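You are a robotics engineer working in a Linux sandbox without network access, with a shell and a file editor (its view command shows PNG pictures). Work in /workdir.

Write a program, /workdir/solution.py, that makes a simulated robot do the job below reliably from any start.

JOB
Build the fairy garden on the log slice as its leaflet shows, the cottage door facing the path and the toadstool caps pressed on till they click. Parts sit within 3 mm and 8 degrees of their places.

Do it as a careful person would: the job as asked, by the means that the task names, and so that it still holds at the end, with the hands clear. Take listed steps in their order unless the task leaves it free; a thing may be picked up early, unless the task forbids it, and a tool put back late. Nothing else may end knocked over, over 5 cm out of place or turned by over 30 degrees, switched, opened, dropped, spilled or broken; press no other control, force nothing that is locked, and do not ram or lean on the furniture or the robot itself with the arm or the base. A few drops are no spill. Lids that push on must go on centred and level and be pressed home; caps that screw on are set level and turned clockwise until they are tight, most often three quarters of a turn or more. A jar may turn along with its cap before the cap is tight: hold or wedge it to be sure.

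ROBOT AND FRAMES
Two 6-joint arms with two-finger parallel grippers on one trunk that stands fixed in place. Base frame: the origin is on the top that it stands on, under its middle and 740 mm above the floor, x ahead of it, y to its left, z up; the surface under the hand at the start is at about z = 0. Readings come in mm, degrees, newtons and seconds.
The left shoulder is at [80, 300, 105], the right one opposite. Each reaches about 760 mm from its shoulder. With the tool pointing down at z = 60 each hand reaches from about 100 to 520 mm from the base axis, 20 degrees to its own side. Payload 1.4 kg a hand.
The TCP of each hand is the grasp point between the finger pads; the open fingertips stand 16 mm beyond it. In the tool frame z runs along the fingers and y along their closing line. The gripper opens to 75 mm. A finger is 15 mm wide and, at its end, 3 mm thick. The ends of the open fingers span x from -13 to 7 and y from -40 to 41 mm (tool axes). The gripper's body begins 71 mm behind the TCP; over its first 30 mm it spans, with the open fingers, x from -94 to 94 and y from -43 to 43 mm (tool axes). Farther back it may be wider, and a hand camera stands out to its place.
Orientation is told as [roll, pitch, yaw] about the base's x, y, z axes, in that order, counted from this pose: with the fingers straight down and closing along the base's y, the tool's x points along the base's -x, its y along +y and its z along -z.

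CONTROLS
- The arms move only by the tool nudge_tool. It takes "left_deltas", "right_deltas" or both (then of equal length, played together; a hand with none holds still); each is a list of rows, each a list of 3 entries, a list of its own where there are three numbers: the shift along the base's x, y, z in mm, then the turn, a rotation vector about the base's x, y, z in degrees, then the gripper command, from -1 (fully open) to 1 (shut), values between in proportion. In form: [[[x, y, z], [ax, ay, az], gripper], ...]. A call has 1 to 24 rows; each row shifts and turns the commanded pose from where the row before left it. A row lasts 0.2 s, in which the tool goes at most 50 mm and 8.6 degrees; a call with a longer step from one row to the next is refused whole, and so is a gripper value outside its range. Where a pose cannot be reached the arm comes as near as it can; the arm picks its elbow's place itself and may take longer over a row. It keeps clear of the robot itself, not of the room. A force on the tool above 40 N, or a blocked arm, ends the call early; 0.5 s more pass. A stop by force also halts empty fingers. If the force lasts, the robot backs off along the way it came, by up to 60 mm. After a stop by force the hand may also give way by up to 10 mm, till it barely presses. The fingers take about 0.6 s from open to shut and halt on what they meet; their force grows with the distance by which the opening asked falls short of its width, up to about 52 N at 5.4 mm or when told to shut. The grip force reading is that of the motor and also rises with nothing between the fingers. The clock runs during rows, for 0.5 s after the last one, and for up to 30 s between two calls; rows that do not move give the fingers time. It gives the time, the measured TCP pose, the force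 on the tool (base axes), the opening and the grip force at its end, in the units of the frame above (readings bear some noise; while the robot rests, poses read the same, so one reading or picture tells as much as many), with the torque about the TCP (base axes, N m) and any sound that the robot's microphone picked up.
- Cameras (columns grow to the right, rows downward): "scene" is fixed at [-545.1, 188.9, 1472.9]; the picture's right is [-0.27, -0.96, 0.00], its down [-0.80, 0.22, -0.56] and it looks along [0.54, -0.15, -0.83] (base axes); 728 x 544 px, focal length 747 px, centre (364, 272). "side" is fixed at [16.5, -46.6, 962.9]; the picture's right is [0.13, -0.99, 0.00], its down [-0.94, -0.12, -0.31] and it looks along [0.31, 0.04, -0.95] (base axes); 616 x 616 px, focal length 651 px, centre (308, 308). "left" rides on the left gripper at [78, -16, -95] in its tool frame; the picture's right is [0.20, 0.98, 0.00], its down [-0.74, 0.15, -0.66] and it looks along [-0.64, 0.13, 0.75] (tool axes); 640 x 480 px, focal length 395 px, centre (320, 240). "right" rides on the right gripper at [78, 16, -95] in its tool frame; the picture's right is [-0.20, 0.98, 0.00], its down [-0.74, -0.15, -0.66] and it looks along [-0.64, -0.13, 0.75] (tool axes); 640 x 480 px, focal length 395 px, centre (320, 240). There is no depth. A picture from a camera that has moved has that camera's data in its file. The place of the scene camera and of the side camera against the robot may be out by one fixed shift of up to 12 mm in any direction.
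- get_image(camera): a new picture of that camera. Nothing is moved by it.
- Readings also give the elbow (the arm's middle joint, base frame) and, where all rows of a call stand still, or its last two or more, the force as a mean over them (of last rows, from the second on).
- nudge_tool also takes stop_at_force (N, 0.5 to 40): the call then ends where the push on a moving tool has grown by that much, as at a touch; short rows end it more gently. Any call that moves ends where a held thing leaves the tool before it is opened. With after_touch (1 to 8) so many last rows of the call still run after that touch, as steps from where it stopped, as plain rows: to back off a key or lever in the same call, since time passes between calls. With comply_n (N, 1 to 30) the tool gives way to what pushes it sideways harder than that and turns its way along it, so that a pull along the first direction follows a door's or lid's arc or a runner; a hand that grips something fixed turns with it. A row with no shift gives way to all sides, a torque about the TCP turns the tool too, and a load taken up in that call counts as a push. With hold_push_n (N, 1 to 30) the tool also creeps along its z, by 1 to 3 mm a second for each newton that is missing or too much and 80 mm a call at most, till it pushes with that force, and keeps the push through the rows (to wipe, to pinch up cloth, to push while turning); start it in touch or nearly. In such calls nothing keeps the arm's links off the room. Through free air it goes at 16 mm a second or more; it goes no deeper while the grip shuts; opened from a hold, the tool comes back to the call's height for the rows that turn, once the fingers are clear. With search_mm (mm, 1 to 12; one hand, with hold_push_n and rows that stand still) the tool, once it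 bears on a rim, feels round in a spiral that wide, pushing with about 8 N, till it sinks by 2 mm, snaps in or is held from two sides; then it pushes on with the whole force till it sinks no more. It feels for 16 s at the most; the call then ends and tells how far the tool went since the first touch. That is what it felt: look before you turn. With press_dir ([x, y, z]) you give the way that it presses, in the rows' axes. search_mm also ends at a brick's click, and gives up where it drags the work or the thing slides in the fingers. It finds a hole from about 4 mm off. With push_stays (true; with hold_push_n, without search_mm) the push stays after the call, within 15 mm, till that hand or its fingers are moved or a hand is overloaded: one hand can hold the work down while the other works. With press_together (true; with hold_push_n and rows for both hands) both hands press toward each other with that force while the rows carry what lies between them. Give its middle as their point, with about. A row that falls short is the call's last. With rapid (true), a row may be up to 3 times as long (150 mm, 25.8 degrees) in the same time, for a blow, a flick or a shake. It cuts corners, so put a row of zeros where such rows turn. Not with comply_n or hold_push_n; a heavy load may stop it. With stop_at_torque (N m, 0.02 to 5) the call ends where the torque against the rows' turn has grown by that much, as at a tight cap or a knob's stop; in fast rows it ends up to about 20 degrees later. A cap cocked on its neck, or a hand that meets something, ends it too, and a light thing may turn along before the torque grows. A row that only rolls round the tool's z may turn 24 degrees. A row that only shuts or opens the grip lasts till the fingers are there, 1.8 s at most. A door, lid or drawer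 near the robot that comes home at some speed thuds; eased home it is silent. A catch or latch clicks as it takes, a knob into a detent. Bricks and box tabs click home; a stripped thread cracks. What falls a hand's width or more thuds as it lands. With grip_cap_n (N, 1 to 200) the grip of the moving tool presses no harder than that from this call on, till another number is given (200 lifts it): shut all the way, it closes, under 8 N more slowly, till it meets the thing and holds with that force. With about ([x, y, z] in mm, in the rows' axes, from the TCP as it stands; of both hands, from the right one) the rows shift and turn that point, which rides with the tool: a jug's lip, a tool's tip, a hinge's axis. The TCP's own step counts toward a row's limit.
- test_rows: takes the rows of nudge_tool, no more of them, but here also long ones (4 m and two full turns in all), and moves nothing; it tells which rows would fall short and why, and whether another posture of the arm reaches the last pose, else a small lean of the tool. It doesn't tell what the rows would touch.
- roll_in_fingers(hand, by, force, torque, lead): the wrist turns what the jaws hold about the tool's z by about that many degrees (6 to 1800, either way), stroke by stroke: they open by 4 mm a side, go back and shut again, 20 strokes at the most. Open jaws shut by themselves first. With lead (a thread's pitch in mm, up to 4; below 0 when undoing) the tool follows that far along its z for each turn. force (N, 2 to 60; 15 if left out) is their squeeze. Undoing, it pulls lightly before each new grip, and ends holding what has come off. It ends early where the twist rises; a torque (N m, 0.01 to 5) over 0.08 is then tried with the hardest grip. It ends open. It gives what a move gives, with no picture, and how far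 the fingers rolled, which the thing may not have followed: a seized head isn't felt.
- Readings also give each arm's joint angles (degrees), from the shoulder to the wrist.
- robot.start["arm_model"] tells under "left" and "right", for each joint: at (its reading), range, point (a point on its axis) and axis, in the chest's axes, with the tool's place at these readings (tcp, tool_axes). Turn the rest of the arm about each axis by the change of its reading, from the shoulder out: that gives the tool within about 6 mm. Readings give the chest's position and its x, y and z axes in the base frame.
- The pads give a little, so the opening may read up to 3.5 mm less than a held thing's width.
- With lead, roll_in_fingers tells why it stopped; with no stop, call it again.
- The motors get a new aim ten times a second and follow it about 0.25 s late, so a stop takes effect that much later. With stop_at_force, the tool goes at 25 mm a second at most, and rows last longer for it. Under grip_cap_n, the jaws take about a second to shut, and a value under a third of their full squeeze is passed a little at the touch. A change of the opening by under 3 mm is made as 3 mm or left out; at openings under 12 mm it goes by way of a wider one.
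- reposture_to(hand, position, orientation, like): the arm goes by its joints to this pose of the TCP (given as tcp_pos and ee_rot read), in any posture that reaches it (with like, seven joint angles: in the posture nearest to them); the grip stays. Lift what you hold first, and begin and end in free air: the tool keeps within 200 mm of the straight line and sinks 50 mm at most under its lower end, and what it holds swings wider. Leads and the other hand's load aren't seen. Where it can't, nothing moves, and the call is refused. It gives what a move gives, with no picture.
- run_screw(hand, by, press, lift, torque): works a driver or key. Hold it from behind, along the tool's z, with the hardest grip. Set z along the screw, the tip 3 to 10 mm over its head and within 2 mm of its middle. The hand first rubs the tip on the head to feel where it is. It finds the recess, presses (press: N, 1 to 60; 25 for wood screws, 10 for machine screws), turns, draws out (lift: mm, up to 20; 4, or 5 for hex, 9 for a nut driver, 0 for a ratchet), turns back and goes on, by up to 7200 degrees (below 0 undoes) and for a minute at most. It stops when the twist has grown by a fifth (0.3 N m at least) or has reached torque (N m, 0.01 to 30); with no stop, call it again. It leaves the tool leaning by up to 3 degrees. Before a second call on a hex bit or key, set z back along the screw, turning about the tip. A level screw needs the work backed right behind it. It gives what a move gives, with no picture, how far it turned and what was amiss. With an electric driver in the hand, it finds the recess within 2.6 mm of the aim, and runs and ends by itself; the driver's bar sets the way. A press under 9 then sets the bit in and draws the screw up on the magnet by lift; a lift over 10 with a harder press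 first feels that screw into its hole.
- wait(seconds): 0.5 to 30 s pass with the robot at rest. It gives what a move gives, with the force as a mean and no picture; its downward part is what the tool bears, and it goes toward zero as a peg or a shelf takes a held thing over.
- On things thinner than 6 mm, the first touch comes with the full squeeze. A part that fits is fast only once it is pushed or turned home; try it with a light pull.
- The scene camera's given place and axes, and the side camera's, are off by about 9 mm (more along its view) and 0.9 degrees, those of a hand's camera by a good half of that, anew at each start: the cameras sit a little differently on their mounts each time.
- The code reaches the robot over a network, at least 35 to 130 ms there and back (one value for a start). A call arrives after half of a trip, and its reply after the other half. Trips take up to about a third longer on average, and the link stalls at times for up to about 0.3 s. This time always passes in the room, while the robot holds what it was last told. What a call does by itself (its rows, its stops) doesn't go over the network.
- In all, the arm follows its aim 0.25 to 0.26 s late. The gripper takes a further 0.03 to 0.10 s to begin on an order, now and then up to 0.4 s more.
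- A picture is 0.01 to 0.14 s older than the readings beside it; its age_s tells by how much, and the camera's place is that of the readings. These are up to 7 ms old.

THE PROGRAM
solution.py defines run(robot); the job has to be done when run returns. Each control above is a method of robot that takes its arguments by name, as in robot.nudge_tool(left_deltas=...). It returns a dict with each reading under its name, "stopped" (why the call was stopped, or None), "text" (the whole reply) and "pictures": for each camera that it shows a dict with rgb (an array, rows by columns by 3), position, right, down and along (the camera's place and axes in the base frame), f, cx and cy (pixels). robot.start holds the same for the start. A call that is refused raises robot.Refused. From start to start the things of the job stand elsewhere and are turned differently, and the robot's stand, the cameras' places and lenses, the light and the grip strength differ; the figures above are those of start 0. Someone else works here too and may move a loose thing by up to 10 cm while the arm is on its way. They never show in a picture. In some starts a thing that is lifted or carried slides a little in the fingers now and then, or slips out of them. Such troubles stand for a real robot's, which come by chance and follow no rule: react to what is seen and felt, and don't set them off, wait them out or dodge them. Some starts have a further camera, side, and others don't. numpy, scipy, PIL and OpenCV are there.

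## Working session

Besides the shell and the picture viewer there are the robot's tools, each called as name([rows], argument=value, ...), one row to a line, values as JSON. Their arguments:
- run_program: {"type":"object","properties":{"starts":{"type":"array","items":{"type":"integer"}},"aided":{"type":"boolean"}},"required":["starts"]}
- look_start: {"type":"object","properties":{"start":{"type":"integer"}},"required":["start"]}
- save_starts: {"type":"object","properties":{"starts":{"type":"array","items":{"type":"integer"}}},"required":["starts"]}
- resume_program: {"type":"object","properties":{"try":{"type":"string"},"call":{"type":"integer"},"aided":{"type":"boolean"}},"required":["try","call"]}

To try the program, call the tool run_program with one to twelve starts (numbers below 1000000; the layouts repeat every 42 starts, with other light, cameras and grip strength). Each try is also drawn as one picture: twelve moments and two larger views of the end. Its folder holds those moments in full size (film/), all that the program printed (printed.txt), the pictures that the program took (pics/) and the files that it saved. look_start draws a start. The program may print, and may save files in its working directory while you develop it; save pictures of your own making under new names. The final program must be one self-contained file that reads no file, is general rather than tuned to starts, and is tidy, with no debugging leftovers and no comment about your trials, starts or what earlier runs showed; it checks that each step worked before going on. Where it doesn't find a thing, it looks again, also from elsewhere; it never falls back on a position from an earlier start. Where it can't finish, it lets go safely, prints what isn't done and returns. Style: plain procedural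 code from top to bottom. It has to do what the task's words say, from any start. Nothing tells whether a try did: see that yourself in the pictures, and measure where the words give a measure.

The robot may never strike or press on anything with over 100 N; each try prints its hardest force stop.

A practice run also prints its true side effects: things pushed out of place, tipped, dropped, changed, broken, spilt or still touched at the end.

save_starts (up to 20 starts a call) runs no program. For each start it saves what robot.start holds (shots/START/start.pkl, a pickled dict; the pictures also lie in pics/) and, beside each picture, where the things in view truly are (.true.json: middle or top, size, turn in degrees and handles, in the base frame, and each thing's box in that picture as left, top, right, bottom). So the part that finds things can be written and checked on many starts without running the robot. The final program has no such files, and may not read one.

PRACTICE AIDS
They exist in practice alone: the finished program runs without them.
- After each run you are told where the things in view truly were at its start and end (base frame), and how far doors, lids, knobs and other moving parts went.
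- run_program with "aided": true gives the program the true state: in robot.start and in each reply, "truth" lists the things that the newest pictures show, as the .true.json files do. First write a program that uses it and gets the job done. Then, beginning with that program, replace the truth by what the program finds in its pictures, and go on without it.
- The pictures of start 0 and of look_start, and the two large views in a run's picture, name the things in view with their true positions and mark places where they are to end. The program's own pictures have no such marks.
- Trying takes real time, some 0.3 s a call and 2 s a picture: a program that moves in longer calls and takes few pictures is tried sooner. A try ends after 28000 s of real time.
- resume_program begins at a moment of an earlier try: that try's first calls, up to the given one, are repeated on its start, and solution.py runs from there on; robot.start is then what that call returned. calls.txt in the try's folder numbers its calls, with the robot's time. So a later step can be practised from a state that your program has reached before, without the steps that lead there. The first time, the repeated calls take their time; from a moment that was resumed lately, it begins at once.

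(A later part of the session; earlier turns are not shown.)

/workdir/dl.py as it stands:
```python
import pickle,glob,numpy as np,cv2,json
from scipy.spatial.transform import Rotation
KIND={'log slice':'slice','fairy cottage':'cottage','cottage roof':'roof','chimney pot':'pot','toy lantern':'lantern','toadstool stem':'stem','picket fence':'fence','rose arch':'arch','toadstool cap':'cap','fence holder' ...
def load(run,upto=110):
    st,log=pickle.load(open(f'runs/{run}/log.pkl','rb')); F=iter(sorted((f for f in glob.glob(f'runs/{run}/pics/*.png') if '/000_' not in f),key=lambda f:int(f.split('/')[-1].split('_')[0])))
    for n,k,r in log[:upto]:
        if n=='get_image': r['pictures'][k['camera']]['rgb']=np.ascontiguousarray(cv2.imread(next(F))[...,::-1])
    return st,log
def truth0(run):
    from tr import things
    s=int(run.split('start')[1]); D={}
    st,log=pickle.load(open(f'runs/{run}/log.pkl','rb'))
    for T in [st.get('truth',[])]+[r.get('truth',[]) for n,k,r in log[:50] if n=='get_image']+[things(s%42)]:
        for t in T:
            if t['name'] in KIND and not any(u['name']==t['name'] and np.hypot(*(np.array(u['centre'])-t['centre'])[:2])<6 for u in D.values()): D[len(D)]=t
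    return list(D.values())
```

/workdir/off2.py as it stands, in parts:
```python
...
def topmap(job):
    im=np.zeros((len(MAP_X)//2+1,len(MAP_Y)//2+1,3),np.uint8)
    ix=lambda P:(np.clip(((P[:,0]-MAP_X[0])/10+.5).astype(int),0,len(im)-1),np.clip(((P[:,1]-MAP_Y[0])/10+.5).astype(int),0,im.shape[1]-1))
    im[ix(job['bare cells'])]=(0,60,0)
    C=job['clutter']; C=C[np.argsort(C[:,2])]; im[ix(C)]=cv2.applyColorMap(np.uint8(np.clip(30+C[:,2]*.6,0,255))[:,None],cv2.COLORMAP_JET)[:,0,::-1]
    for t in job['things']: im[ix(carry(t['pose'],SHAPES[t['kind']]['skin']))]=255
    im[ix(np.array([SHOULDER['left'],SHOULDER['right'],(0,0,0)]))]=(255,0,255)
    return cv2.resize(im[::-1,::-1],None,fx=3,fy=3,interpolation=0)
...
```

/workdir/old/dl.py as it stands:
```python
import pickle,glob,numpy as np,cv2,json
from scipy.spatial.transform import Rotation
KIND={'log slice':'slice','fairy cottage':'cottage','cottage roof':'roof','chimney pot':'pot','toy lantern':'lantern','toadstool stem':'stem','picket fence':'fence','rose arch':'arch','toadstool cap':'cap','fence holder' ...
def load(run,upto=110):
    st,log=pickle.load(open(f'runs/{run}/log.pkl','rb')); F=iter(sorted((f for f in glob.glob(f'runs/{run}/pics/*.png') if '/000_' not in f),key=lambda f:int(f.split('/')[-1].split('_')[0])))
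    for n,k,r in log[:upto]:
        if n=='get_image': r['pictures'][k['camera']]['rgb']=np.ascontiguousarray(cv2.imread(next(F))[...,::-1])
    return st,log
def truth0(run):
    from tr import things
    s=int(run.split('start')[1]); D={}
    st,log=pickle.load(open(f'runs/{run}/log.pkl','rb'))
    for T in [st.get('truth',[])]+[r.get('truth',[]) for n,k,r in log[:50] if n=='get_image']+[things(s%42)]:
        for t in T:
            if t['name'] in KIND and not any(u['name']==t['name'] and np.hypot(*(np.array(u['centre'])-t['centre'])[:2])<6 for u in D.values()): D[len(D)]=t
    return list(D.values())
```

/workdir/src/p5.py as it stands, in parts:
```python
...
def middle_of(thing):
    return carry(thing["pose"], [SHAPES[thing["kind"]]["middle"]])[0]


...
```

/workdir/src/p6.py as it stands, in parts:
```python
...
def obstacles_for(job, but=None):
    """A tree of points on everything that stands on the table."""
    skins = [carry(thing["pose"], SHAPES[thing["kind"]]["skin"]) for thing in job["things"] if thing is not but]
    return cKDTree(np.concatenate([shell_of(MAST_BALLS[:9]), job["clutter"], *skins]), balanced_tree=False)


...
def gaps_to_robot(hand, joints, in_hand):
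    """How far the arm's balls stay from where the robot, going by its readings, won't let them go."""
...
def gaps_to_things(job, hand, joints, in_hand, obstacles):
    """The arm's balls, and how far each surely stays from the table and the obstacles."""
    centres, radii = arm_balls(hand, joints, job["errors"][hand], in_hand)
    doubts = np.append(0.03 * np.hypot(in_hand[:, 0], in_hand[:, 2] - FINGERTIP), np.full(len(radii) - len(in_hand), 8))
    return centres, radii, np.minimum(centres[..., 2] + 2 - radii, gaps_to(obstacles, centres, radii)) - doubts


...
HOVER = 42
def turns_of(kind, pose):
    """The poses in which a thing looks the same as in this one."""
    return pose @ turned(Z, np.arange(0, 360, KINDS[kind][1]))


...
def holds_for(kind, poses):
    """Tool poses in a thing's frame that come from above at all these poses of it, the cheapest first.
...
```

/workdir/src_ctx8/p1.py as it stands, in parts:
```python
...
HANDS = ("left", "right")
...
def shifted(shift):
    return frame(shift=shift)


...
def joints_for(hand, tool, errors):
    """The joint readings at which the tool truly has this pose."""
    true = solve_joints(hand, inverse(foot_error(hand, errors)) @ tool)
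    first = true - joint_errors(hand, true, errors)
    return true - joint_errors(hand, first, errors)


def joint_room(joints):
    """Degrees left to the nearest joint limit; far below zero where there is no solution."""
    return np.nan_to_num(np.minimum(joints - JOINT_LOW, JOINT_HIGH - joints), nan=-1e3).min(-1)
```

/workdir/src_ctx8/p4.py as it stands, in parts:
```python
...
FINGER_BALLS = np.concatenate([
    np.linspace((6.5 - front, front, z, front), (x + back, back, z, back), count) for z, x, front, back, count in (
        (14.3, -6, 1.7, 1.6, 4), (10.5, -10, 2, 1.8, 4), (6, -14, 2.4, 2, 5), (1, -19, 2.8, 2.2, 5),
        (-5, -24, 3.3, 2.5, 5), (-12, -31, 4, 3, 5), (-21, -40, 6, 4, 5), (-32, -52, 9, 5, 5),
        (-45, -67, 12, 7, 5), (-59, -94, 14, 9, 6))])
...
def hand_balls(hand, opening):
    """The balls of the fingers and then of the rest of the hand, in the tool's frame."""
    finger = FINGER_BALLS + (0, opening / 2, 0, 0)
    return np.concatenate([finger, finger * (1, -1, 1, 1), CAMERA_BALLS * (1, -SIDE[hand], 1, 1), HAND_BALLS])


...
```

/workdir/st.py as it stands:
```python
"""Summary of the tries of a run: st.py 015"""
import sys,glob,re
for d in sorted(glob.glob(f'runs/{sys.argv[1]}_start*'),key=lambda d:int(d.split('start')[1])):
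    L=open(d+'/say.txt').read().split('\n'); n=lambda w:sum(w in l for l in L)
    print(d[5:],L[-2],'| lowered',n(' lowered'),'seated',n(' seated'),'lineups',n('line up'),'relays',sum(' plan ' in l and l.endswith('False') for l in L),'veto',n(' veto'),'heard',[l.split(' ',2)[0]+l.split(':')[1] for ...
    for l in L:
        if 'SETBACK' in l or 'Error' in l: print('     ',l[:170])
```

run_program(starts=[26,35,37,83,38,39,40,14,23,47,48,51])

```text
start 26: the program ran to its end; ended at 902 s after 697 calls; force stops 0; side effects: none; picture: runs/021_start26/film.png
truly, at the start (base frame, mm): log slice middle [290.0, -58.0, 23.0], turned 89.0 degrees; fairy cottage middle [291.0, -437.0, 30.0], turned -97.0 degrees; cottage roof middle [241.0, -284.0, 19.0], turned -153.0 degrees; chimney pot middle [328.0, 234.0, 17.0], turned 83.0 degrees; toy lantern middle [249.0, 269.0, 49.0], turned -90.0 degrees; toadstool stem middle [125.0, 12.0, 24.0], turned -51.0 degrees; toadstool stem middle [190.0, 184.0, 24.0], turned 9.0 degrees; toadstool stem middle [149.0, 148.0, 24.0], turned -40.0 degrees; picket fence middle [336.0, -300.0, 31.0], turned -71.0 degrees; picket fence middle [377.0, -286.0, 31.0], turned -71.0 degrees; rose arch middle [419.0, -272.0, 50.0], turned -71.0 degrees; toadstool cap middle [447.0, -83.0, 10.0], turned -92.0 degrees; toadstool cap middle [436.0, 223.0, 10.0], turned -13.0 degrees; toadstool cap middle [399.0, 124.0, 10.0], turned 16.0 degrees; fence holder middle [377.0, -286.0, 10.0], turned -71.0 degrees; peg holder middle [249.0, 185.0, 10.0], turned -90.0 degrees
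truly, at the end (base frame, mm): log slice middle [290.0, -58.0, 23.0], turned 89.0 degrees; fairy cottage middle [237.0, -57.0, 58.0], turned 89.0 degrees; cottage roof middle [237.0, -56.0, 99.0], turned -91.0 degrees; chimney pot middle [237.0, -56.0, 125.0], turned 10.0 degrees; toy lantern middle [296.0, -2.0, 67.0], turned -167.0 degrees; toadstool stem middle [229.0, -127.0, 51.0], turned -14.0 degrees; toadstool stem middle [239.0, 19.0, 51.0], turned 67.0 degrees; toadstool stem middle [283.0, -142.0, 51.0], turned -93.0 degrees; picket fence middle [348.0, -125.0, 49.0], turned 61.0 degrees; picket fence middle [350.0, 7.0, 49.0], turned 117.0 degrees; rose arch middle [378.0, -59.0, 68.0], turned 89.0 degrees; toadstool cap middle [239.0, 19.0, 76.0], turned -80.0 degrees; toadstool cap middle [229.0, -127.0, 76.0], turned -58.0 degrees; toadstool cap middle [283.0, -142.0, 76.0], turned 5.0 degrees; peg holder middle [249.0, 185.0, 10.0], turned -90.0 degrees; fence holder middle [377.0, -285.0, 10.0], turned -72.0 degrees
The garden is built.

start 35: the program ran to its end; ended at 1152 s after 645 calls; force stops 0; side effects: none; picture: runs/021_start35/film.png
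truly, at the start (base frame, mm): log slice middle [290.0, 63.0, 23.0], turned -84.0 degrees; fairy cottage middle [252.0, -139.0, 30.0], turned -24.0 degrees; cottage roof middle [299.0, -280.0, 19.0], turned -122.0 degrees; chimney pot middle [127.0, 188.0, 17.0], turned -57.0 degrees; toy lantern middle [190.0, 422.0, 49.0], turned -90.0 degrees; toadstool stem middle [379.0, 404.0, 24.0], turned -106.0 degrees; toadstool stem middle [304.0, 312.0, 24.0], turned 27.0 degrees; toadstool stem middle [212.0, 520.0, 24.0], turned -25.0 degrees; picket fence middle [340.0, -164.0, 31.0], turned -80.0 degrees; picket fence middle [383.0, -157.0, 31.0], turned -80.0 degrees; rose arch middle [427.0, -149.0, 50.0], turned -80.0 degrees; toadstool cap middle [65.0, 109.0, 10.0], turned -72.0 degrees; toadstool cap middle [331.0, 257.0, 10.0], turned 178.0 degrees; toadstool cap middle [15.0, 417.0, 10.0], turned -67.0 degrees; fence holder middle [383.0, -157.0, 10.0], turned -80.0 degrees; fairy garden leaflet middle [545.0, 132.0, 133.0], turned -90.0 degrees
truly, at the end (base frame, mm): log slice middle [290.0, 63.0, 23.0], turned -84.0 degrees; fairy cottage middle [342.0, 68.0, 58.0], turned -84.0 degrees; cottage roof middle [342.0, 68.0, 99.0], turned -84.0 degrees; chimney pot middle [342.0, 68.0, 125.0], turned -81.0 degrees; toy lantern middle [190.0, 422.0, 49.0], turned -90.0 degrees; toadstool stem middle [343.0, 139.0, 51.0], turned -163.0 degrees; toadstool stem middle [288.0, 147.0, 51.0], turned -51.0 degrees; picket fence middle [340.0, -164.0, 31.0], turned -80.0 degrees; picket fence middle [383.0, -157.0, 31.0], turned -80.0 degrees; rose arch middle [427.0, -149.0, 50.0], turned -80.0 degrees; toadstool cap middle [288.0, 147.0, 76.0], turned -20.0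 degrees; toadstool cap middle [343.0, 139.0, 76.0], turned 172.0 degrees; toadstool cap middle [76.0, 451.0, 10.0], turned -74.0 degrees; peg holder middle [191.0, 338.0, 10.0], turned -90.0 degrees; pump barrel middle [253.0, -656.0, 67.0], turned -90.0 degrees; fence holder middle [383.0, -157.0, 10.0], turned -80.0 degrees
Setback: a move of the left hand ended early: out of reach
Setback: a move of the left hand ended early: out of reach
Setback: a move of the left hand ended early: out of reach
Setback: a move of the left hand ended early: out of reach
Setback: a move of the left hand ended early: out of reach
Setback: a move of the left hand ended early: out of reach
Setback: a move of the left hand ended early: out of reach
Setback: a move of the left hand ended early: out of reach
Setback: a move of the left hand ended early: out of reach
Setback: a move of the left hand ended early: out of reach
Setback: a move of the left hand ended early: out of reach
Setback: a move of the left hand ended early: out of reach
Not done: cap, lantern, fence, fence, arch

start 37: the program ran to its end; ended at 896 s after 681 calls; force stops 0; side effects: none; picture: runs/021_start37/film.png
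truly, at the start (base frame, mm): log slice middle [287.0, -163.0, 23.0], turned 90.0 degrees; fairy cottage middle [153.0, -350.0, 30.0], turned -52.0 degrees; cottage roof middle [221.0, -476.0, 19.0], turned 80.0 degrees; chimney pot middle [273.0, -3.0, 17.0], turned -83.0 degrees; toy lantern middle [263.0, 224.0, 49.0], turned -87.0 degrees; toadstool stem middle [450.0, 2.0, 24.0], turned -150.0 degrees; toadstool stem middle [205.0, 228.0, 8.0], turned 83.0 degrees; toadstool stem middle [435.0, 63.0, 24.0], turned -7.0 degrees; picket fence middle [376.0, -440.0, 31.0], turned -95.0 degrees; picket fence middle [420.0, -444.0, 31.0], turned -95.0 degrees; rose arch middle [464.0, -448.0, 50.0], turned -95.0 degrees; toadstool cap middle [128.0, 30.0, 10.0], turned 151.0 degrees; toadstool cap middle [342.0, 220.0, 10.0], turned 71.0 degrees; toadstool cap middle [454.0, -78.0, 10.0], turned -85.0 degrees; handle bar middle [382.0, 490.0, 32.0], turned -84.0 degrees; fence holder middle [420.0, -444.0, 10.0], turned -95.0 degrees
truly, at the end (base frame, mm): log slice middle [287.0, -163.0, 23.0], turned 90.0 degrees; fairy cottage middle [235.0, -163.0, 58.0], turned 90.0 degrees; cottage roof middle [234.0, -164.0, 99.0], turned -90.0 degrees; chimney pot middle [234.0, -164.0, 125.0], turned -101.0 degrees; toy lantern middle [293.0, -107.0, 67.0], turned -134.0 degrees; toadstool stem middle [226.0, -232.0, 51.0], turned -105.0 degrees; toadstool stem middle [235.0, -87.0, 51.0], turned -35.0 degrees; toadstool stem middle [280.0, -248.0, 51.0], turned -25.0 degrees; picket fence middle [345.0, -230.0, 49.0], turned 61.0 degrees; picket fence middle [346.0, -98.0, 49.0], turned 118.0 degrees; rose arch middle [375.0, -164.0, 68.0], turned -91.0 degrees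; toadstool cap middle [226.0, -232.0, 76.0], turned 139.0 degrees; toadstool cap middle [235.0, -87.0, 76.0], turned 26.0 degrees; toadstool cap middle [280.0, -248.0, 76.0], turned -56.0 degrees; thumb nut middle [292.0, 470.0, 7.0], turned -90.0 degrees; handle bar middle [382.0, 490.0, 32.0], turned -84.0 degrees
The garden is built.

start 83: the program ran to its end; ended at 892 s after 665 calls; force stops 0; side effects: none; picture: runs/021_start83/film.png
truly, at the start (base frame, mm): log slice middle [324.0, -125.0, 23.0], turned 54.0 degrees; fairy cottage middle [489.0, -354.0, 30.0], turned 89.0 degrees; cottage roof middle [393.0, -322.0, 19.0], turned 38.0 degrees; chimney pot middle [183.0, 43.0, 17.0], turned 65.0 degrees; toy lantern middle [37.0, 93.0, 49.0], turned -45.0 degrees; toadstool stem middle [117.0, -61.0, 24.0], turned -167.0 degrees; toadstool stem middle [241.0, 100.0, 24.0], turned -165.0 degrees; toadstool stem middle [-65.0, -55.0, 24.0], turned -107.0 degrees; picket fence middle [534.0, -258.0, 31.0], turned -57.0 degrees; picket fence middle [570.0, -234.0, 31.0], turned -57.0 degrees; rose arch middle [607.0, -210.0, 50.0], turned -57.0 degrees; toadstool cap middle [268.0, 161.0, 10.0], turned 55.0 degrees; toadstool cap middle [125.0, 111.0, 10.0], turned 100.0 degrees; toadstool cap middle [140.0, 268.0, 10.0], turned -37.0 degrees; fence holder middle [570.0, -234.0, 10.0], turned -57.0 degrees; fairy garden leaflet middle [613.0, 30.0, 133.0], turned -38.0 degrees
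truly, at the end (base frame, mm): log slice middle [324.0, -125.0, 23.0], turned 54.0 degrees; fairy cottage middle [282.0, -94.0, 58.0], turned 54.0 degrees; cottage roof middle [282.0, -93.0, 99.0], turned 54.0 degrees; chimney pot middle [282.0, -92.0, 125.0], turned 28.0 degrees; toy lantern middle [362.0, -83.0, 67.0], turned -113.0 degrees; toadstool stem middle [235.0, -146.0, 51.0], turned 94.0 degrees; toadstool stem middle [270.0, -189.0, 51.0], turned 159.0 degrees; toadstool stem middle [327.0, -33.0, 51.0], turned -158.0 degrees; picket fence middle [333.0, -213.0, 49.0], turned 26.0 degrees; picket fence middle [411.0, -106.0, 49.0], turned 82.0 degrees; rose arch middle [395.0, -177.0, 68.0], turned -126.0 degrees; toadstool cap middle [235.0, -146.0, 76.0], turned 22.0 degrees; toadstool cap middle [270.0, -189.0, 76.0], turned 143.0 degrees; toadstool cap middle [327.0, -33.0, 76.0], turned 16.0 degrees; handle bar middle [-76.0, 404.0, 32.0], turned -39.0 degrees; thumb nut middle [-126.0, 327.0, 7.0], turned -45.0 degrees
The garden is built.

start 38: the program ran to its end; ended at 957 s after 675 calls; force stops 0; side effects: none; picture: runs/021_start38/film.png
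truly, at the start (base frame, mm): log slice middle [311.0, 34.0, 23.0], turned -91.0 degrees; fairy cottage middle [137.0, -147.0, 30.0], turned 39.0 degrees; cottage roof middle [227.0, -271.0, 19.0], turned 7.0 degrees; chimney pot middle [381.0, 395.0, 17.0], turned 30.0 degrees; toy lantern middle [263.0, 400.0, 49.0], turned -92.0 degrees; toadstool stem middle [123.0, 205.0, 24.0], turned -142.0 degrees; toadstool stem middle [187.0, 401.0, 24.0], turned 136.0 degrees; toadstool stem middle [310.0, 306.0, 8.0], turned 68.0 degrees; picket fence middle [379.0, -233.0, 31.0], turned -60.0 degrees; picket fence middle [417.0, -211.0, 31.0], turned -60.0 degrees; rose arch middle [455.0, -189.0, 50.0], turned -60.0 degrees; toadstool cap middle [103.0, 142.0, 10.0], turned -176.0 degrees; toadstool cap middle [354.0, 320.0, 10.0], turned 149.0 degrees; toadstool cap middle [234.0, 512.0, 10.0], turned -131.0 degrees; fence holder middle [417.0, -211.0, 10.0], turned -60.0 degrees; peg holder middle [260.0, 316.0, 10.0], turned -92.0 degrees
truly, at the end (base frame, mm): log slice middle [311.0, 34.0, 23.0], turned -91.0 degrees; fairy cottage middle [364.0, 33.0, 58.0], turned -91.0 degrees; cottage roof middle [364.0, 32.0, 99.0], turned 89.0 degrees; chimney pot middle [364.0, 32.0, 125.0], turned -90.0 degrees; toy lantern middle [304.0, -22.0, 67.0], turned 130.0 degrees; toadstool stem middle [319.0, 118.0, 51.0], turned -66.0 degrees; toadstool stem middle [373.0, 103.0, 51.0], turned 16.0 degrees; toadstool stem middle [362.0, -42.0, 51.0], turned 92.0 degrees; picket fence middle [253.0, 101.0, 49.0], turned 61.0 degrees; picket fence middle [251.0, -31.0, 49.0], turned -63.0 degrees; rose arch middle [223.0, 36.0, 68.0], turned -91.0 degrees; toadstool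 cap middle [362.0, -42.0, 76.0], turned -177.0 degrees; toadstool cap middle [319.0, 118.0, 76.0], turned 58.0 degrees; toadstool cap middle [373.0, 103.0, 76.0], turned -135.0 degrees; peg holder middle [260.0, 316.0, 10.0], turned -92.0 degrees; fence holder middle [417.0, -211.0, 10.0], turned -60.0 degrees
Setback: the roof slipped out of the fingers
The garden is built.

start 39: the program ran to its end; ended at 815 s after 622 calls; force stops 0; side effects: none; picture: runs/021_start39/film.png
truly, at the start (base frame, mm): log slice middle [256.0, 36.0, 23.0], turned 86.0 degrees; fairy cottage middle [72.0, -152.0, 30.0], turned 121.0 degrees; cottage roof middle [161.0, -211.0, 19.0], turned -46.0 degrees; chimney pot middle [399.0, 308.0, 17.0], turned 93.0 degrees; toy lantern middle [278.0, 380.0, 49.0], turned -103.0 degrees; toadstool stem middle [386.0, 473.0, 24.0], turned 120.0 degrees; toadstool stem middle [399.0, 428.0, 24.0], turned 157.0 degrees; toadstool stem middle [462.0, 94.0, 24.0], turned -65.0 degrees; picket fence middle [325.0, -196.0, 31.0], turned -77.0 degrees; picket fence middle [367.0, -186.0, 31.0], turned -77.0 degrees; rose arch middle [410.0, -176.0, 50.0], turned -77.0 degrees; toadstool cap middle [427.0, 262.0, 10.0], turned -5.0 degrees; toadstool cap middle [456.0, 182.0, 10.0], turned 161.0 degrees; toadstool cap middle [144.0, 212.0, 10.0], turned -38.0 degrees; fence holder middle [367.0, -186.0, 10.0], turned -77.0 degrees; peg holder middle [258.0, 299.0, 10.0], turned -103.0 degrees
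truly, at the end (base frame, mm): log slice middle [256.0, 36.0, 23.0], turned 86.0 degrees; fairy cottage middle [204.0, 39.0, 58.0], turned 86.0 degrees; cottage roof middle [204.0, 39.0, 99.0], turned -94.0 degrees; chimney pot middle [204.0, 40.0, 125.0], turned 27.0 degrees; toy lantern middle [266.0, 91.0, 67.0], turned -169.0 degrees; toadstool stem middle [243.0, -48.0, 51.0], turned 84.0 degrees; toadstool stem middle [190.0, -29.0, 51.0], turned 59.0 degrees; toadstool stem middle [210.0, 115.0, 51.0], turned -124.0 degrees; picket fence middle [309.0, -35.0, 49.0], turned -123.0 degrees; picket fence middle [319.0, 97.0, 49.0], turned -67.0 degrees; rose arch middle [343.0, 29.0, 68.0], turned -94.0 degrees; toadstool cap middle [243.0, -48.0, 76.0], turned -37.0 degrees; toadstool cap middle [210.0, 115.0, 76.0], turned 94.0 degrees; toadstool cap middle [190.0, -29.0, 76.0], turned -93.0 degrees; peg holder middle [258.0, 299.0, 10.0], turned -103.0 degrees; fence holder middle [367.0, -186.0, 10.0], turned -77.0 degrees
The garden is built.

start 40: the program ran to its end; ended at 801 s after 641 calls; force stops 0; side effects: none; picture: runs/021_start40/film.png
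truly, at the start (base frame, mm): log slice middle [304.0, -197.0, 23.0], turned -90.0 degrees; fairy cottage middle [166.0, -392.0, 30.0], turned 119.0 degrees; cottage roof middle [306.0, -526.0, 19.0], turned -162.0 degrees; chimney pot middle [401.0, 149.0, 17.0], turned -78.0 degrees; toy lantern middle [242.0, 189.0, 49.0], turned -90.0 degrees; toadstool stem middle [92.0, 57.0, 24.0], turned 104.0 degrees; toadstool stem middle [457.0, 72.0, 24.0], turned 159.0 degrees; toadstool stem middle [380.0, 84.0, 24.0], turned -24.0 degrees; picket fence middle [366.0, -384.0, 31.0], turned -110.0 degrees; picket fence middle [407.0, -399.0, 31.0], turned -110.0 degrees; rose arch middle [449.0, -414.0, 50.0], turned -110.0 degrees; toadstool cap middle [180.0, -14.0, 10.0], turned -86.0 degrees; toadstool cap middle [134.0, -181.0, 10.0], turned 108.0 degrees; toadstool cap middle [359.0, 26.0, 10.0], turned -6.0 degrees; fence holder middle [407.0, -399.0, 10.0], turned -110.0 degrees; handle bar middle [382.0, 490.0, 32.0], turned -84.0 degrees
truly, at the end (base frame, mm): log slice middle [304.0, -197.0, 23.0], turned -90.0 degrees; fairy cottage middle [356.0, -197.0, 58.0], turned -90.0 degrees; cottage roof middle [355.0, -196.0, 99.0], turned -90.0 degrees; chimney pot middle [355.0, -196.0, 125.0], turned -120.0 degrees; toy lantern middle [299.0, -252.0, 67.0], turned -150.0 degrees; toadstool stem middle [364.0, -127.0, 51.0], turned 58.0 degrees; toadstool stem middle [357.0, -272.0, 51.0], turned 138.0 degrees; toadstool stem middle [310.0, -112.0, 51.0], turned -61.0 degrees; picket fence middle [244.0, -131.0, 49.0], turned -118.0 degrees; picket fence middle [246.0, -262.0, 49.0], turned -62.0 degrees; rose arch middle [216.0, -197.0, 68.0], turned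 -90.0 degrees; toadstool cap middle [364.0, -127.0, 76.0], turned -104.0 degrees; toadstool cap middle [357.0, -272.0, 76.0], turned 91.0 degrees; toadstool cap middle [310.0, -112.0, 76.0], turned -21.0 degrees; thumb nut middle [292.0, 470.0, 7.0], turned -90.0 degrees; fence holder middle [406.0, -400.0, 10.0], turned -110.0 degrees
The garden is built.

start 14: the program ran to its end; ended at 816 s after 642 calls; force stops 0; side effects: none; picture: runs/021_start14/film.png
truly, at the start (base frame, mm): log slice middle [307.0, 127.0, 23.0], turned -134.0 degrees; fairy cottage middle [240.0, -134.0, 30.0], turned 151.0 degrees; cottage roof middle [46.0, 141.0, 19.0], turned 89.0 degrees; chimney pot middle [471.0, 225.0, 17.0], turned 141.0 degrees; toy lantern middle [517.0, 483.0, 49.0], turned -133.0 degrees; toadstool stem middle [375.0, 290.0, 24.0], turned 23.0 degrees; toadstool stem middle [469.0, 299.0, 24.0], turned 159.0 degrees; toadstool stem middle [292.0, 479.0, 24.0], turned -34.0 degrees; picket fence middle [97.0, -40.0, 31.0], turned -130.0 degrees; picket fence middle [131.0, -68.0, 31.0], turned -130.0 degrees; rose arch middle [165.0, -96.0, 50.0], turned -130.0 degrees; toadstool cap middle [337.0, 570.0, 10.0], turned -20.0 degrees; toadstool cap middle [566.0, 213.0, 10.0], turned -114.0 degrees; toadstool cap middle [578.0, 349.0, 10.0], turned -39.0 degrees; fence holder middle [131.0, -68.0, 10.0], turned -130.0 degrees; peg holder middle [460.0, 421.0, 10.0], turned -133.0 degrees
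truly, at the end (base frame, mm): log slice middle [307.0, 127.0, 23.0], turned -134.0 degrees; fairy cottage middle [344.0, 92.0, 58.0], turned -134.0 degrees; cottage roof middle [344.0, 92.0, 99.0], turned 46.0 degrees; chimney pot middle [344.0, 92.0, 125.0], turned 109.0 degrees; toy lantern middle [264.0, 92.0, 67.0], turned -178.0 degrees; toadstool stem middle [371.0, 183.0, 51.0], turned -7.0 degrees; toadstool stem middle [291.0, 36.0, 51.0], turned 120.0 degrees; toadstool stem middle [399.0, 135.0, 51.0], turned -18.0 degrees; picket fence middle [312.0, 216.0, 49.0], turned 17.0 degrees; picket fence middle [219.0, 121.0, 49.0], turned -106.0 degrees; rose arch middle [244.0, 189.0, 68.0], turned -134.0 degrees; toadstool cap middle [399.0, 135.0, 76.0], turned -63.0 degrees; toadstool cap middle [291.0, 36.0, 76.0], turned -114.0 degrees; toadstool cap middle [371.0, 183.0, 76.0], turned -67.0 degrees; peg holder middle [460.0, 421.0, 10.0], turned -133.0 degrees; fence holder middle [130.0, -68.0, 10.0], turned -130.0 degrees
Setback: the cottage isn't where it was
The garden is built.

start 23: the program ran to its end; ended at 802 s after 601 calls; force stops 0; side effects: none; picture: runs/021_start23/film.png
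truly, at the start (base frame, mm): log slice middle [249.0, -192.0, 23.0], turned 1.0 degrees; fairy cottage middle [279.0, -543.0, 30.0], turned -24.0 degrees; cottage roof middle [183.0, -421.0, 19.0], turned 147.0 degrees; chimney pot middle [177.0, 163.0, 17.0], turned 104.0 degrees; toy lantern middle [242.0, 189.0, 49.0], turned -90.0 degrees; toadstool stem middle [321.0, 158.0, 24.0], turned -17.0 degrees; toadstool stem middle [112.0, -1.0, 24.0], turned -12.0 degrees; toadstool stem middle [451.0, -81.0, 24.0], turned -81.0 degrees; picket fence middle [357.0, -400.0, 31.0], turned -99.0 degrees; picket fence middle [401.0, -407.0, 31.0], turned -99.0 degrees; rose arch middle [444.0, -414.0, 50.0], turned -99.0 degrees; toadstool cap middle [119.0, 190.0, 10.0], turned -93.0 degrees; toadstool cap middle [451.0, 34.0, 10.0], turned -50.0 degrees; toadstool cap middle [470.0, 122.0, 10.0], turned 137.0 degrees; fence holder middle [401.0, -407.0, 10.0], turned -99.0 degrees; fairy garden leaflet middle [610.0, -256.0, 133.0], turned -84.0 degrees
truly, at the end (base frame, mm): log slice middle [249.0, -192.0, 23.0], turned 1.0 degrees; fairy cottage middle [248.0, -140.0, 58.0], turned 1.0 degrees; cottage roof middle [247.0, -140.0, 99.0], turned -179.0 degrees; chimney pot middle [248.0, -140.0, 125.0], turned 60.0 degrees; toy lantern middle [305.0, -197.0, 67.0], turned -150.0 degrees; toadstool stem middle [165.0, -186.0, 51.0], turned -95.0 degrees; toadstool stem middle [178.0, -132.0, 51.0], turned 57.0 degrees; toadstool stem middle [324.0, -139.0, 51.0], turned 146.0 degrees; picket fence middle [184.0, -251.0, 49.0], turned -28.0 degrees; picket fence middle [315.0, -250.0, 49.0], turned 29.0 degrees; rose arch middle [249.0, -280.0, 68.0], turned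 1.0 degrees; toadstool cap middle [324.0, -139.0, 76.0], turned 14.0 degrees; toadstool cap middle [165.0, -186.0, 76.0], turned -76.0 degrees; toadstool cap middle [178.0, -132.0, 76.0], turned 90.0 degrees; thumb nut middle [292.0, 470.0, 7.0], turned -90.0 degrees; fence holder middle [400.0, -407.0, 10.0], turned -99.0 degrees
The garden is built.

start 47: the program ran to its end; ended at 798 s after 607 calls; force stops 0; side effects: none; picture: runs/021_start47/film.png
truly, at the start (base frame, mm): log slice middle [292.0, 32.0, 23.0], turned -94.0 degrees; fairy cottage middle [458.0, -337.0, 30.0], turned -35.0 degrees; cottage roof middle [219.0, -319.0, 19.0], turned 66.0 degrees; chimney pot middle [305.0, 271.0, 17.0], turned -112.0 degrees; toy lantern middle [246.0, 373.0, 49.0], turned -91.0 degrees; toadstool stem middle [175.0, 202.0, 24.0], turned 175.0 degrees; toadstool stem middle [402.0, 279.0, 24.0], turned -13.0 degrees; toadstool stem middle [393.0, 196.0, 24.0], turned -40.0 degrees; picket fence middle [312.0, -178.0, 31.0], turned -103.0 degrees; picket fence middle [355.0, -187.0, 31.0], turned -103.0 degrees; rose arch middle [398.0, -197.0, 50.0], turned -103.0 degrees; toadstool cap middle [483.0, 379.0, 10.0], turned 20.0 degrees; toadstool cap middle [138.0, 441.0, 10.0], turned -165.0 degrees; toadstool cap middle [260.0, 512.0, 10.0], turned -87.0 degrees; fence holder middle [355.0, -187.0, 10.0], turned -103.0 degrees; peg holder middle [244.0, 289.0, 10.0], turned -91.0 degrees
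truly, at the end (base frame, mm): log slice middle [292.0, 32.0, 23.0], turned -94.0 degrees; fairy cottage middle [344.0, 28.0, 58.0], turned -94.0 degrees; cottage roof middle [345.0, 29.0, 99.0], turned 86.0 degrees; chimney pot middle [345.0, 29.0, 125.0], turned -130.0 degrees; toy lantern middle [282.0, -24.0, 67.0], turned 176.0 degrees; toadstool stem middle [305.0, 115.0, 51.0], turned 168.0 degrees; toadstool stem middle [338.0, -48.0, 51.0], turned -87.0 degrees; picket fence middle [239.0, 102.0, 49.0], turned -122.0 degrees; picket fence middle [228.0, -30.0, 49.0], turned -66.0 degrees; rose arch middle [205.0, 38.0, 68.0], turned -94.0 degrees; toadstool cap middle [305.0, 115.0, 76.0], turned -16.0 degrees; toadstool cap middle [338.0, -48.0, 76.0], turned 132.0 degrees; toadstool cap middle [357.0, 97.0, 76.0], turned -151.0 degrees; peg holder middle [244.0, 289.0, 10.0], turned -91.0 degrees; fence holder middle [354.0, -188.0, 10.0], turned -103.0 degrees; pump barrel middle [303.0, -706.0, 67.0], turned -90.0 degrees
The garden is built.

start 48: the program ran to its end; ended at 790 s after 619 calls; force stops 0; side effects: none; picture: runs/021_start48/film.png
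truly, at the start (base frame, mm): log slice middle [332.0, 40.0, 23.0], turned -90.0 degrees; fairy cottage middle [148.0, -33.0, 30.0], turned 111.0 degrees; cottage roof middle [147.0, -140.0, 19.0], turned -141.0 degrees; chimney pot middle [405.0, 189.0, 17.0], turned 147.0 degrees; toy lantern middle [201.0, 399.0, 49.0], turned -99.0 degrees; toadstool stem middle [460.0, 222.0, 24.0], turned 151.0 degrees; toadstool stem middle [461.0, 377.0, 24.0], turned 143.0 degrees; toadstool stem middle [395.0, 372.0, 24.0], turned 49.0 degrees; picket fence middle [314.0, -177.0, 31.0], turned -71.0 degrees; picket fence middle [356.0, -163.0, 31.0], turned -71.0 degrees; rose arch middle [398.0, -149.0, 50.0], turned -71.0 degrees; toadstool cap middle [289.0, 246.0, 10.0], turned -138.0 degrees; toadstool cap middle [418.0, 281.0, 10.0], turned -66.0 degrees; toadstool cap middle [156.0, 172.0, 10.0], turned -96.0 degrees; fence holder middle [356.0, -163.0, 10.0], turned -71.0 degrees; peg holder middle [188.0, 316.0, 10.0], turned -99.0 degrees
truly, at the end (base frame, mm): log slice middle [332.0, 40.0, 23.0], turned -90.0 degrees; fairy cottage middle [384.0, 40.0, 58.0], turned -90.0 degrees; cottage roof middle [383.0, 40.0, 99.0], turned -90.0 degrees; chimney pot middle [383.0, 40.0, 125.0], turned 105.0 degrees; toy lantern middle [326.0, -16.0, 67.0], turned 148.0 degrees; toadstool stem middle [384.0, -36.0, 51.0], turned 164.0 degrees; toadstool stem middle [392.0, 110.0, 51.0], turned 43.0 degrees; toadstool stem middle [338.0, 124.0, 51.0], turned 34.0 degrees; picket fence middle [273.0, 106.0, 49.0], turned -118.0 degrees; picket fence middle [273.0, -26.0, 49.0], turned -63.0 degrees; rose arch middle [244.0, 40.0, 68.0], turned -90.0 degrees; toadstool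 cap middle [392.0, 110.0, 76.0], turned -152.0 degrees; toadstool cap middle [384.0, -36.0, 76.0], turned -96.0 degrees; toadstool cap middle [338.0, 124.0, 76.0], turned -97.0 degrees; peg holder middle [188.0, 316.0, 10.0], turned -99.0 degrees; fence holder middle [356.0, -164.0, 10.0], turned -72.0 degrees
The garden is built.

start 51: the program ran to its end; ended at 792 s after 606 calls; force stops 0; side effects: none; picture: runs/021_start51/film.png
truly, at the start (base frame, mm): log slice middle [236.0, 9.0, 23.0], turned 91.0 degrees; fairy cottage middle [414.0, 88.0, 30.0], turned -19.0 degrees; cottage roof middle [203.0, -196.0, 19.0], turned 174.0 degrees; chimney pot middle [423.0, 211.0, 17.0], turned -168.0 degrees; toy lantern middle [259.0, 373.0, 49.0], turned -92.0 degrees; toadstool stem middle [315.0, 351.0, 24.0], turned 18.0 degrees; toadstool stem middle [406.0, 277.0, 24.0], turned -107.0 degrees; toadstool stem middle [378.0, 391.0, 24.0], turned -162.0 degrees; picket fence middle [344.0, -191.0, 31.0], turned -94.0 degrees; picket fence middle [388.0, -195.0, 31.0], turned -94.0 degrees; rose arch middle [432.0, -198.0, 50.0], turned -94.0 degrees; toadstool cap middle [41.0, 122.0, 10.0], turned -14.0 degrees; toadstool cap middle [448.0, 359.0, 10.0], turned 107.0 degrees; toadstool cap middle [343.0, 249.0, 10.0], turned -40.0 degrees; fence holder middle [388.0, -195.0, 10.0], turned -94.0 degrees; peg holder middle [256.0, 289.0, 10.0], turned -92.0 degrees
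truly, at the end (base frame, mm): log slice middle [236.0, 9.0, 23.0], turned 91.0 degrees; fairy cottage middle [184.0, 9.0, 58.0], turned 91.0 degrees; cottage roof middle [185.0, 8.0, 99.0], turned -89.0 degrees; chimney pot middle [185.0, 8.0, 125.0], turned 179.0 degrees; toy lantern middle [241.0, 66.0, 67.0], turned 178.0 degrees; toadstool stem middle [177.0, -62.0, 51.0], turned -34.0 degrees; toadstool stem middle [182.0, 85.0, 51.0], turned -75.0 degrees; toadstool stem middle [231.0, -75.0, 51.0], turned 140.0 degrees; picket fence middle [296.0, -55.0, 49.0], turned -117.0 degrees; picket fence middle [293.0, 77.0, 49.0], turned -62.0 degrees; rose arch middle [323.0, 11.0, 68.0], turned -89.0 degrees; toadstool cap middle [182.0, 85.0, 76.0], turned -14.0 degrees; toadstool cap middle [177.0, -62.0, 76.0], turned 22.0 degrees; toadstool cap middle [231.0, -75.0, 76.0], turned -70.0 degrees; peg holder middle [256.0, 289.0, 10.0], turned -92.0 degrees; fence holder middle [387.0, -194.0, 10.0], turned -95.0 degrees
The garden is built.
```

```bash
cd /workdir; python st.py 021 | cut -c1-150 | grep -v "out of reach"; grep -n "====== cap (76" -A14 runs/021_start35/say.txt | grep -v "stock\|follow" | cut -c1-190 | head -50; python - <<'E'
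import pickle
st,log=pickle.load(open('/workdir/runs/021_start35/log.pkl','rb'))
for i,(n,k,r) in enumerate(log):
    if isinstance(r,dict):
        for a in r:
            if 'out of reach' in a: print(i+1,r['left_tcp_pos'],r['left_ee_rot'],r['left_joint angles'],a,str(r[a])[:200])
E
```

```text
021_start14 642 816s cpu 80.9 | lowered 13 seated 10 lineups 47 relays 0 veto 0 heard []
      89 163s SETBACK the cottage isn't where it was
021_start23 601 802s cpu 77.14 | lowered 13 seated 10 lineups 45 relays 0 veto 0 heard []
021_start26 697 902s cpu 81.29 | lowered 16 seated 12 lineups 61 relays 0 veto 0 heard []
021_start35 645 1152s cpu 316.21 | lowered 8 seated 6 lineups 35 relays 0 veto 0 heard []
021_start37 681 896s cpu 91.78 | lowered 14 seated 11 lineups 51 relays 2 veto 0 heard []
021_start38 675 957s cpu 101.32 | lowered 13 seated 10 lineups 51 relays 1 veto 0 heard []
      135 239s SETBACK the roof slipped out of the fingers
021_start39 622 815s cpu 77.33 | lowered 13 seated 10 lineups 48 relays 0 veto 0 heard []
021_start40 641 800s cpu 83.5 | lowered 14 seated 10 lineups 57 relays 0 veto 0 heard []
021_start47 607 798s cpu 77.97 | lowered 14 seated 11 lineups 49 relays 0 veto 0 heard []
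021_start48 619 790s cpu 82.52 | lowered 13 seated 10 lineups 54 relays 0 veto 0 heard []
021_start51 606 792s cpu 85.15 | lowered 13 seated 10 lineups 48 relays 0 veto 0 heard []
021_start83 665 892s cpu 93.02 | lowered 14 seated 11 lineups 52 relays 1 veto 0 heard []
387:419 564s ====== cap (76, 52, 66, 0)
388-420 564s travel left [[-0.0, -38.0, 91.0, 82.0, 76.0, 81.0]]
389-458 623s travel right [[-1.0, -38.0, 91.0, 82.0, 72.0, 78.0]]
390-494 680s cap [(0.74, 287.0, 138.0), (0.66, 345.0, 131.0), (0.05, 348.0, -17.0)]
391-494 680s cap [(0.68, 22.0, 411.0), (0.44, 372.0, 754.0), (0.39, 542.0, 142.0), (0.22, 865.0, -115.0), (0.21, 480.0, 284.0), (0.19, 495.0, 278.0)]
392-494 680s choose [0.57, 0.47] [[0.0, 0.0, 0.0], [-180.0, -0.0, -0.0]]
393-494 680s confirm cap [21.59, 412.1, 9.5] 0.52 [0.54, 0.61]
394-494 680s found [('slice', [289.0, 54.0, 26.0]), ('fence holder', [378.0, -166.0, 10.0]), ('peg holder', [195.0, 330.0, 10.0]), ('fence', [378.0, -166.0, 32.0]), ('fence', [334.0, -172.0,
395:494 680s ====== cap (76, 52, 66, 0)
396-494 680s shove left [151.26, -40.53, -8.61, 16.85, 403.88, 29.33] [40.0, 69.28, -2.5]
397-496 700s travel left [[-102.0, -11.0, 130.0, 81.0, 105.0, 51.0]]
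398-500 708s observe cap 0.62 0.83 1.0 129 [0.01, -0.04, -1.24, -3.39, -1.53, 1.22]
399-501 710s SETBACK a move of the left hand ended early: out of reach
400-503 712s travel left [[-20.0, -35.0, 95.0, 80.0, 90.0, 0.0]]
401-507 720s travel right [[25.0, -3.0, 77.0, 70.0, 60.0, -60.0], [71.0, 46.0, 56.0, 37.0, 43.0, -91.0]]
404:511 732s ====== cap (76, 52, 66, 0)
405-511 732s shove left [156.57, -50.87, -7.15, 13.25, 401.93, 30.09] [47.02, 64.72, -2.5]
406-514 752s travel right [[72.0, 39.0, 54.0, 47.0, 49.0, -91.0], [-20.0, -35.0, 95.0, 80.0, 90.0, 0.0]]
407-518 764s travel left [[-106.0, -18.0, 132.0, 77.0, 102.0, 40.0]]
408-522 772s observe cap 0.61 0.81 1.0 127 [0.11, -0.02, -0.04, -1.4, -0.39, 1.06]
409-523 774s SETBACK a move of the left hand ended early: out of reach
410:524 776s ====== cap (76, 52, 66, 0)
411-524 776s shove left [147.45, -39.51, -9.85, 15.25, 403.69, 28.84] [40.0, 69.28, -2.5]
412-526 795s travel left [[-101.0, -8.0, 128.0, 83.0, 107.0, 54.0]]
413-529 798s observe cap 0.64 0.85 1.0 135 [-0.01, 0.0, 0.81, -0.6, -0.18, 0.78]
414-530 799s SETBACK a move of the left hand ended early: out of reach
415:531 801s ====== cap (76, 52, 66, 0)
416-531 801s shove left [157.7, -70.21, -4.91, 10.42, 403.06, 30.55] [59.45, 53.53, -2.5]
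417-533 821s travel left [[-109.0, -24.0, 134.0, 73.0, 97.0, 23.0]]
418-536 824s observe cap 0.65 0.86 1.0 126 [-0.06, -0.02, 0.21, -0.37, 1.04, 1.1]
419-537 826s SETBACK a move of the left hand ended early: out of reach
420:538 828s ====== cap (76, 52, 66, 0)
421-538 828s shove left [147.45, -39.51, -9.85, 14.76, 403.71, 28.84] [40.0, 69.28, -2.5]
422-540 848s travel left [[-101.0, -8.0, 128.0, 83.0, 107.0, 54.0]]
423-543 851s observe cap 0.6 0.82 1.0 133 [-0.1, -0.04, 0.13, -0.18, -0.38, 0.2]
424-544 852s SETBACK a move of the left hand ended early: out of reach
425:545 854s ====== cap (76, 52, 66, 0)
426-545 854s shove left [157.7, -70.21, -4.91, 10.14, 403.16, 30.55] [59.45, 53.53, -2.5]
427-547 874s travel left [[-109.0, -24.0, 134.0, 73.0, 97.0, 23.0]]
428-550 877s observe cap 0.64 0.85 1.0 126 [-0.08, -0.0, 0.11, -0.49, 0.68, 1.3]
429-551 878s SETBACK a move of the left hand ended early: out of reach
430:552 881s ====== cap (76, 52, 66, 0)
431-552 881s shove left [149.09, -31.69, -7.9, 15.35, 403.32, 28.84] [32.54, 73.08, -2.5]
432-554 900s travel left [[-104.0, -7.0, 128.0, 83.0, 105.0, 57.0]]
433-557 904s observe cap 0.66 0.86 1.0 135 [-0.13, -0.05, 0.05, -0.19, -0.38, 0.41]
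434-558 905s SETBACK a move of the left hand ended early: out of reach
435:559 907s ====== cap (76, 52, 66, 0)
436-559 907s shove left [157.7, -70.21, -4.91, 9.95, 403.2, 30.55] [59.45, 53.53, -2.5]
437-561 926s travel left [[-109.0, -24.0, 134.0, 73.0, 97.0, 23.0]]
438-564 930s observe cap 0.63 0.84 1.0 126 [-0.08, 0.01, 0.05, -0.49, 0.77, 0.96]
501 [28.6, 400.0, 75.4] [24.0, 1.3, 151.4] [-102.5, -11.3, 0.0, 130.7, 80.0, 104.6, 51.1] left hand out of reach, approached as far as the arm can row 3 (row 3: the arm would meet the robot's body; short by 8.0 mm and 0.0 degrees)
523 [25.3, 399.6, 75.5] [15.8, 1.1, 145.1] [-106.2, -18.4, 0.0, 133.2, 76.1, 101.5, 39.9] left hand out of reach, approached as far as the arm can row 2 (row 2: the arm would meet the robot's body; short by 4.0 mm and 0.0 degrees)
530 [25.7, 401.7, 75.0] [28.2, 0.9, 151.4] [-101.0, -7.5, 0.0, 129.2, 81.3, 106.9, 53.6] left hand out of reach, approached as far as the arm can row 3 (row 3: the arm would meet the robot's body; short by 7.0 mm and 0.0 degrees)
537 [21.4, 400.7, 74.5] [7.8, 0.7, 132.6] [-109.5, -23.7, 0.0, 135.3, 72.2, 96.9, 23.2] left hand out of reach, approached as far as the arm can row 3 (row 3: the arm would meet the robot's body; short by 7.0 mm and 0.0 degrees)
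544 [26.0, 401.5, 75.6] [28.0, 1.3, 151.6] [-101.3, -7.6, 0.0, 129.2, 81.4, 106.5, 53.4] left hand out of reach, approached as far as the arm can row 3 (row 3: the arm would meet the robot's body; short by 8.0 mm and 0.0 degrees)
551 [21.1, 400.7, 74.6] [8.0, 0.5, 132.4] [-109.3, -23.7, 0.0, 135.3, 72.1, 97.2, 23.2] left hand out of reach, approached as far as the arm can row 3 (row 3: the arm would meet the robot's body; short by 8.0 mm and 0.0 degrees)
558 [26.9, 401.1, 74.9] [28.3, 1.5, 157.6] [-103.9, -6.7, 0.0, 128.9, 82.0, 105.2, 56.6] left hand out of reach, approached as far as the arm can row 3 (row 3: the arm would meet the robot's body; short by 8.0 mm and 0.0 degrees)
565 [21.9, 401.4, 74.2] [7.7, 0.6, 132.5] [-109.3, -23.7, 0.0, 135.3, 72.0, 96.8, 23.3] left hand out of reach, approached as far as the arm can row 3 (row 3: the arm would meet the robot's body; short by 7.0 mm and 0.0 degrees)
572 [20.8, 397.4, 73.9] [27.9, 1.6, 139.3] [-97.6, -9.9, 0.0, 131.2, 79.1, 109.4, 44.9] left hand out of reach, approached as far as the arm can row 2 (row 2: the arm would meet the robot's body; short by 5.0 mm and 0.0 degrees)
594 [18.4, 396.5, 64.5] [32.4, 1.5, 139.5] [-95.8, -5.6, 0.0, 132.0, 78.2, 111.9, 48.1] left hand out of reach, approached as far as the arm can row 3 (row 3: the arm would meet the robot's body; short by 4.0 mm and 0.0 degrees)
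601 [20.4, 400.1, 74.0] [7.6, 0.6, 132.5] [-110.1, -24.0, 0.0, 135.5, 71.9, 96.8, 22.6] left hand out of reach, approached as far as the arm can row 3 (row 3: the arm would meet the robot's body; short by 8.0 mm and 0.0 degrees)
608 [27.9, 400.6, 74.9] [28.3, 1.6, 157.6] [-103.7, -6.8, 0.0, 129.0, 82.1, 105.0, 56.7] left hand out of reach, approached as far as the arm can row 3 (row 3: the arm would meet the robot's body; short by 8.0 mm and 0.0 degrees)
```

```bash
cd /workdir && sed -n '452,600p' runs/021_start35/say.txt | grep -v "stock\|follow\|travel" | cut -c1-170 | tail -22; cat > t8.py <<'E'
from off2 import *
job=pickle.load(open('runs/021_start35/job.pkl','rb')); job['shunned']={h:[] for h in HANDS}
job['things']=[t for t in job['things'] if not (t['kind']=='cap' and middle_of(t)[1]>400)]
t=[t for t in job['landmarks'] if t['kind']=='cap' and middle_of(t)[1]>400][0]; job['things'].append(t)
ob=obstacles_for(job,t); hand='left'; ih=hand_balls(hand,46)
names=['fA']*len(FINGER_BALLS)+['fB']*len(FINGER_BALLS)+['cam']*5+['hand']*16+['link']*30
print(middle_of(t),job['errors']['left'].round(1))
for hold in holds_for('cap',[t['pose']]):
    tools=turns_of('cap',t['pose'])@hold['hold']
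    lean=np.degrees(np.arcsin(-tools[0,2,0]))
    if round(lean)%9: continue
    J=joints_for(hand,shifted(np.outer((0,14,HOVER),Z))[:,None]@tools,job['errors'][hand]); room=joint_room(J).min(0)
    out=[]
    for i in np.flatnonzero(room>2):
        g=gaps_to_things(job,hand,J[:,i],ih,ob)[2].min(0)[:-3]; o=gaps_to_robot(hand,J[:,i],ih)[...,:-3].min(0)
        if o.min()>-8: out.append('%d/%d:%s%.0f,%s%.0f'%(J[0,i,4],J[0,i,5],names[g.argmin()],g.min(),names[o.argmin()],o.min()))
    print(round(lean),out)
cv2.imwrite('v/a.png',topmap(job)[...,::-1])
E
python t8.py; ls runs/016*/; ls runs/021_start35/film
```

```text
594 1017s SETBACK a move of the left hand ended early: out of reach
595 1019s ====== cap (76, 52, 66, 0)
595 1019s shove left [157.7, -70.21, -4.91, 9.64, 403.29, 30.55] [59.45, 53.53, -2.5]
600 1044s observe cap 0.66 0.88 1.0 127 [-0.02, -0.03, 0.01, -0.15, 0.56, 0.7]
601 1045s SETBACK a move of the left hand ended early: out of reach
602 1047s ====== cap (76, 52, 66, 0)
602 1047s shove left [149.09, -31.69, -7.9, 14.88, 403.45, 28.84] [32.54, 73.08, -2.5]
607 1070s observe cap 0.62 0.84 1.0 134 [-0.04, -0.04, 0.07, 0.06, -0.64, -0.03]
608 1071s SETBACK a move of the left hand ended early: out of reach
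609 1073s ====== cap (76, 52, 66, 0)
609 1073s shove left [137.15, -79.18, -16.83, 4.87, 403.45, 24.73] [69.28, 40.0, -1.25]
616 1098s observe cap 0.65 0.85 1.0 138 [-0.12, -0.03, 0.14, -0.02, -0.04, 0.65]
619 1102s observe cap 0.61 0.77 1.0 153 [-0.04, -0.2, 0.1, -0.25, 0.58, -0.59]
634 1130s cap [(0.0, 342.0, 129.0), (0.0, 287.0, 139.0), (0.0, 347.0, -17.0)]
634 1130s cap [(0.77, 79.0, 451.0), (0.21, -110.0, 661.0), (0.17, -100.0, 479.0), (0.15, -92.0, 728.0), (0.15, -97.0, 567.0), (0.07, -201.0, 270.0)]
634 1130s choose [0.52, 0.26] [[0.0, 0.0, 0.0], [-180.0, -0.0, -0.0]]
634 1130s confirm cap [78.46, 451.17, 9.5] 0.46 [0.52]
643 1148s cap [(0.0, 342.0, 129.0), (0.0, 287.0, 139.0), (0.0, 347.0, -17.0)]
643 1148s cap [(0.74, 80.0, 445.0), (0.19, -110.0, 661.0), (0.18, -124.0, 438.0), (0.16, -96.0, 761.0), (0.15, -100.0, 736.0), (0.07, -201.0, 270.0)]
643 1148s choose [0.61, 0.37] [[0.0, 0.0, 0.0], [-180.0, -0.0, -0.0]]
643 1148s confirm cap [80.01, 446.6, 9.5] 0.56 [0.63, 0.57]
645 1152s cpu 316.21
[ 18.06 411.76   9.5 ] [ 1.4  0.7  0.1 -2.7  2.2  1.2  0.   0.1  0.   0.1  0.6 -0.  -0.5 -1.7 -0.3 -5.4 -6.5  0.4  0.3  0.2 -0.1 -1.2  1.3  4. ]
9 ['92/23:fA-4,cam-3', '94/36:fA-5,fA-5']
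0 ['89/19:fA-4,cam-0', '89/30:fA-3,fA-1', '88/42:fB-1,fA-6']
18 ['98/28:fA-2,fB-6']
-9 ['86/16:fA-8,fB3', '84/25:fA-6,fA-1', '83/35:fB-7,fA-4', '82/45:fB-5,fA-8']
27 []
-18 ['92/-9:fA0,fB-6', '89/-2:fA-9,fB-3', '86/5:fA-10,fB-0', '84/13:fA-9,fB3', '81/21:fA-10,fA-0', '79/30:fA-10,fA-3', '76/38:fB-10,fA-7']
36 []
-27 ['93/-8:fA0,fB-6', '89/-1:fA-13,fB-3', '86/4:hand-15,fB1', '82/11:hand-14,fB4', '79/18:hand-15,fA2', '75/25:hand-14,fA-2', '72/32:hand-13,fA-5']
45 []
-36 ['98/-12:fB4,fB-8', '93/-6:fA-2,fB-5', '89/-1:hand-14,fB-2', '85/4:hand-15,fB2', '81/9:link-15,fB6', '77/15:link-14,fA4', '73/21:hand-14,fA-1']
54 []
-45 ['75/12:link-42,fA5', '71/17:link-41,fA1']
63 []
-54 []
-63 []
runs/016_start5/:
calls.txt
film
film.png
pics
printed.txt
probe.pkl
solution.py

runs/016_start7/:
calls.txt
film
film.png
pics
printed.txt
probe.pkl
solution.py
00_0s.png
01_38s.png
02_79s.png
03_119s.png
04_209s.png
05_289s.png
06_359s.png
07_493s.png
08_680s.png
09_848s.png
10_1006s.png
11_1152s.png
```

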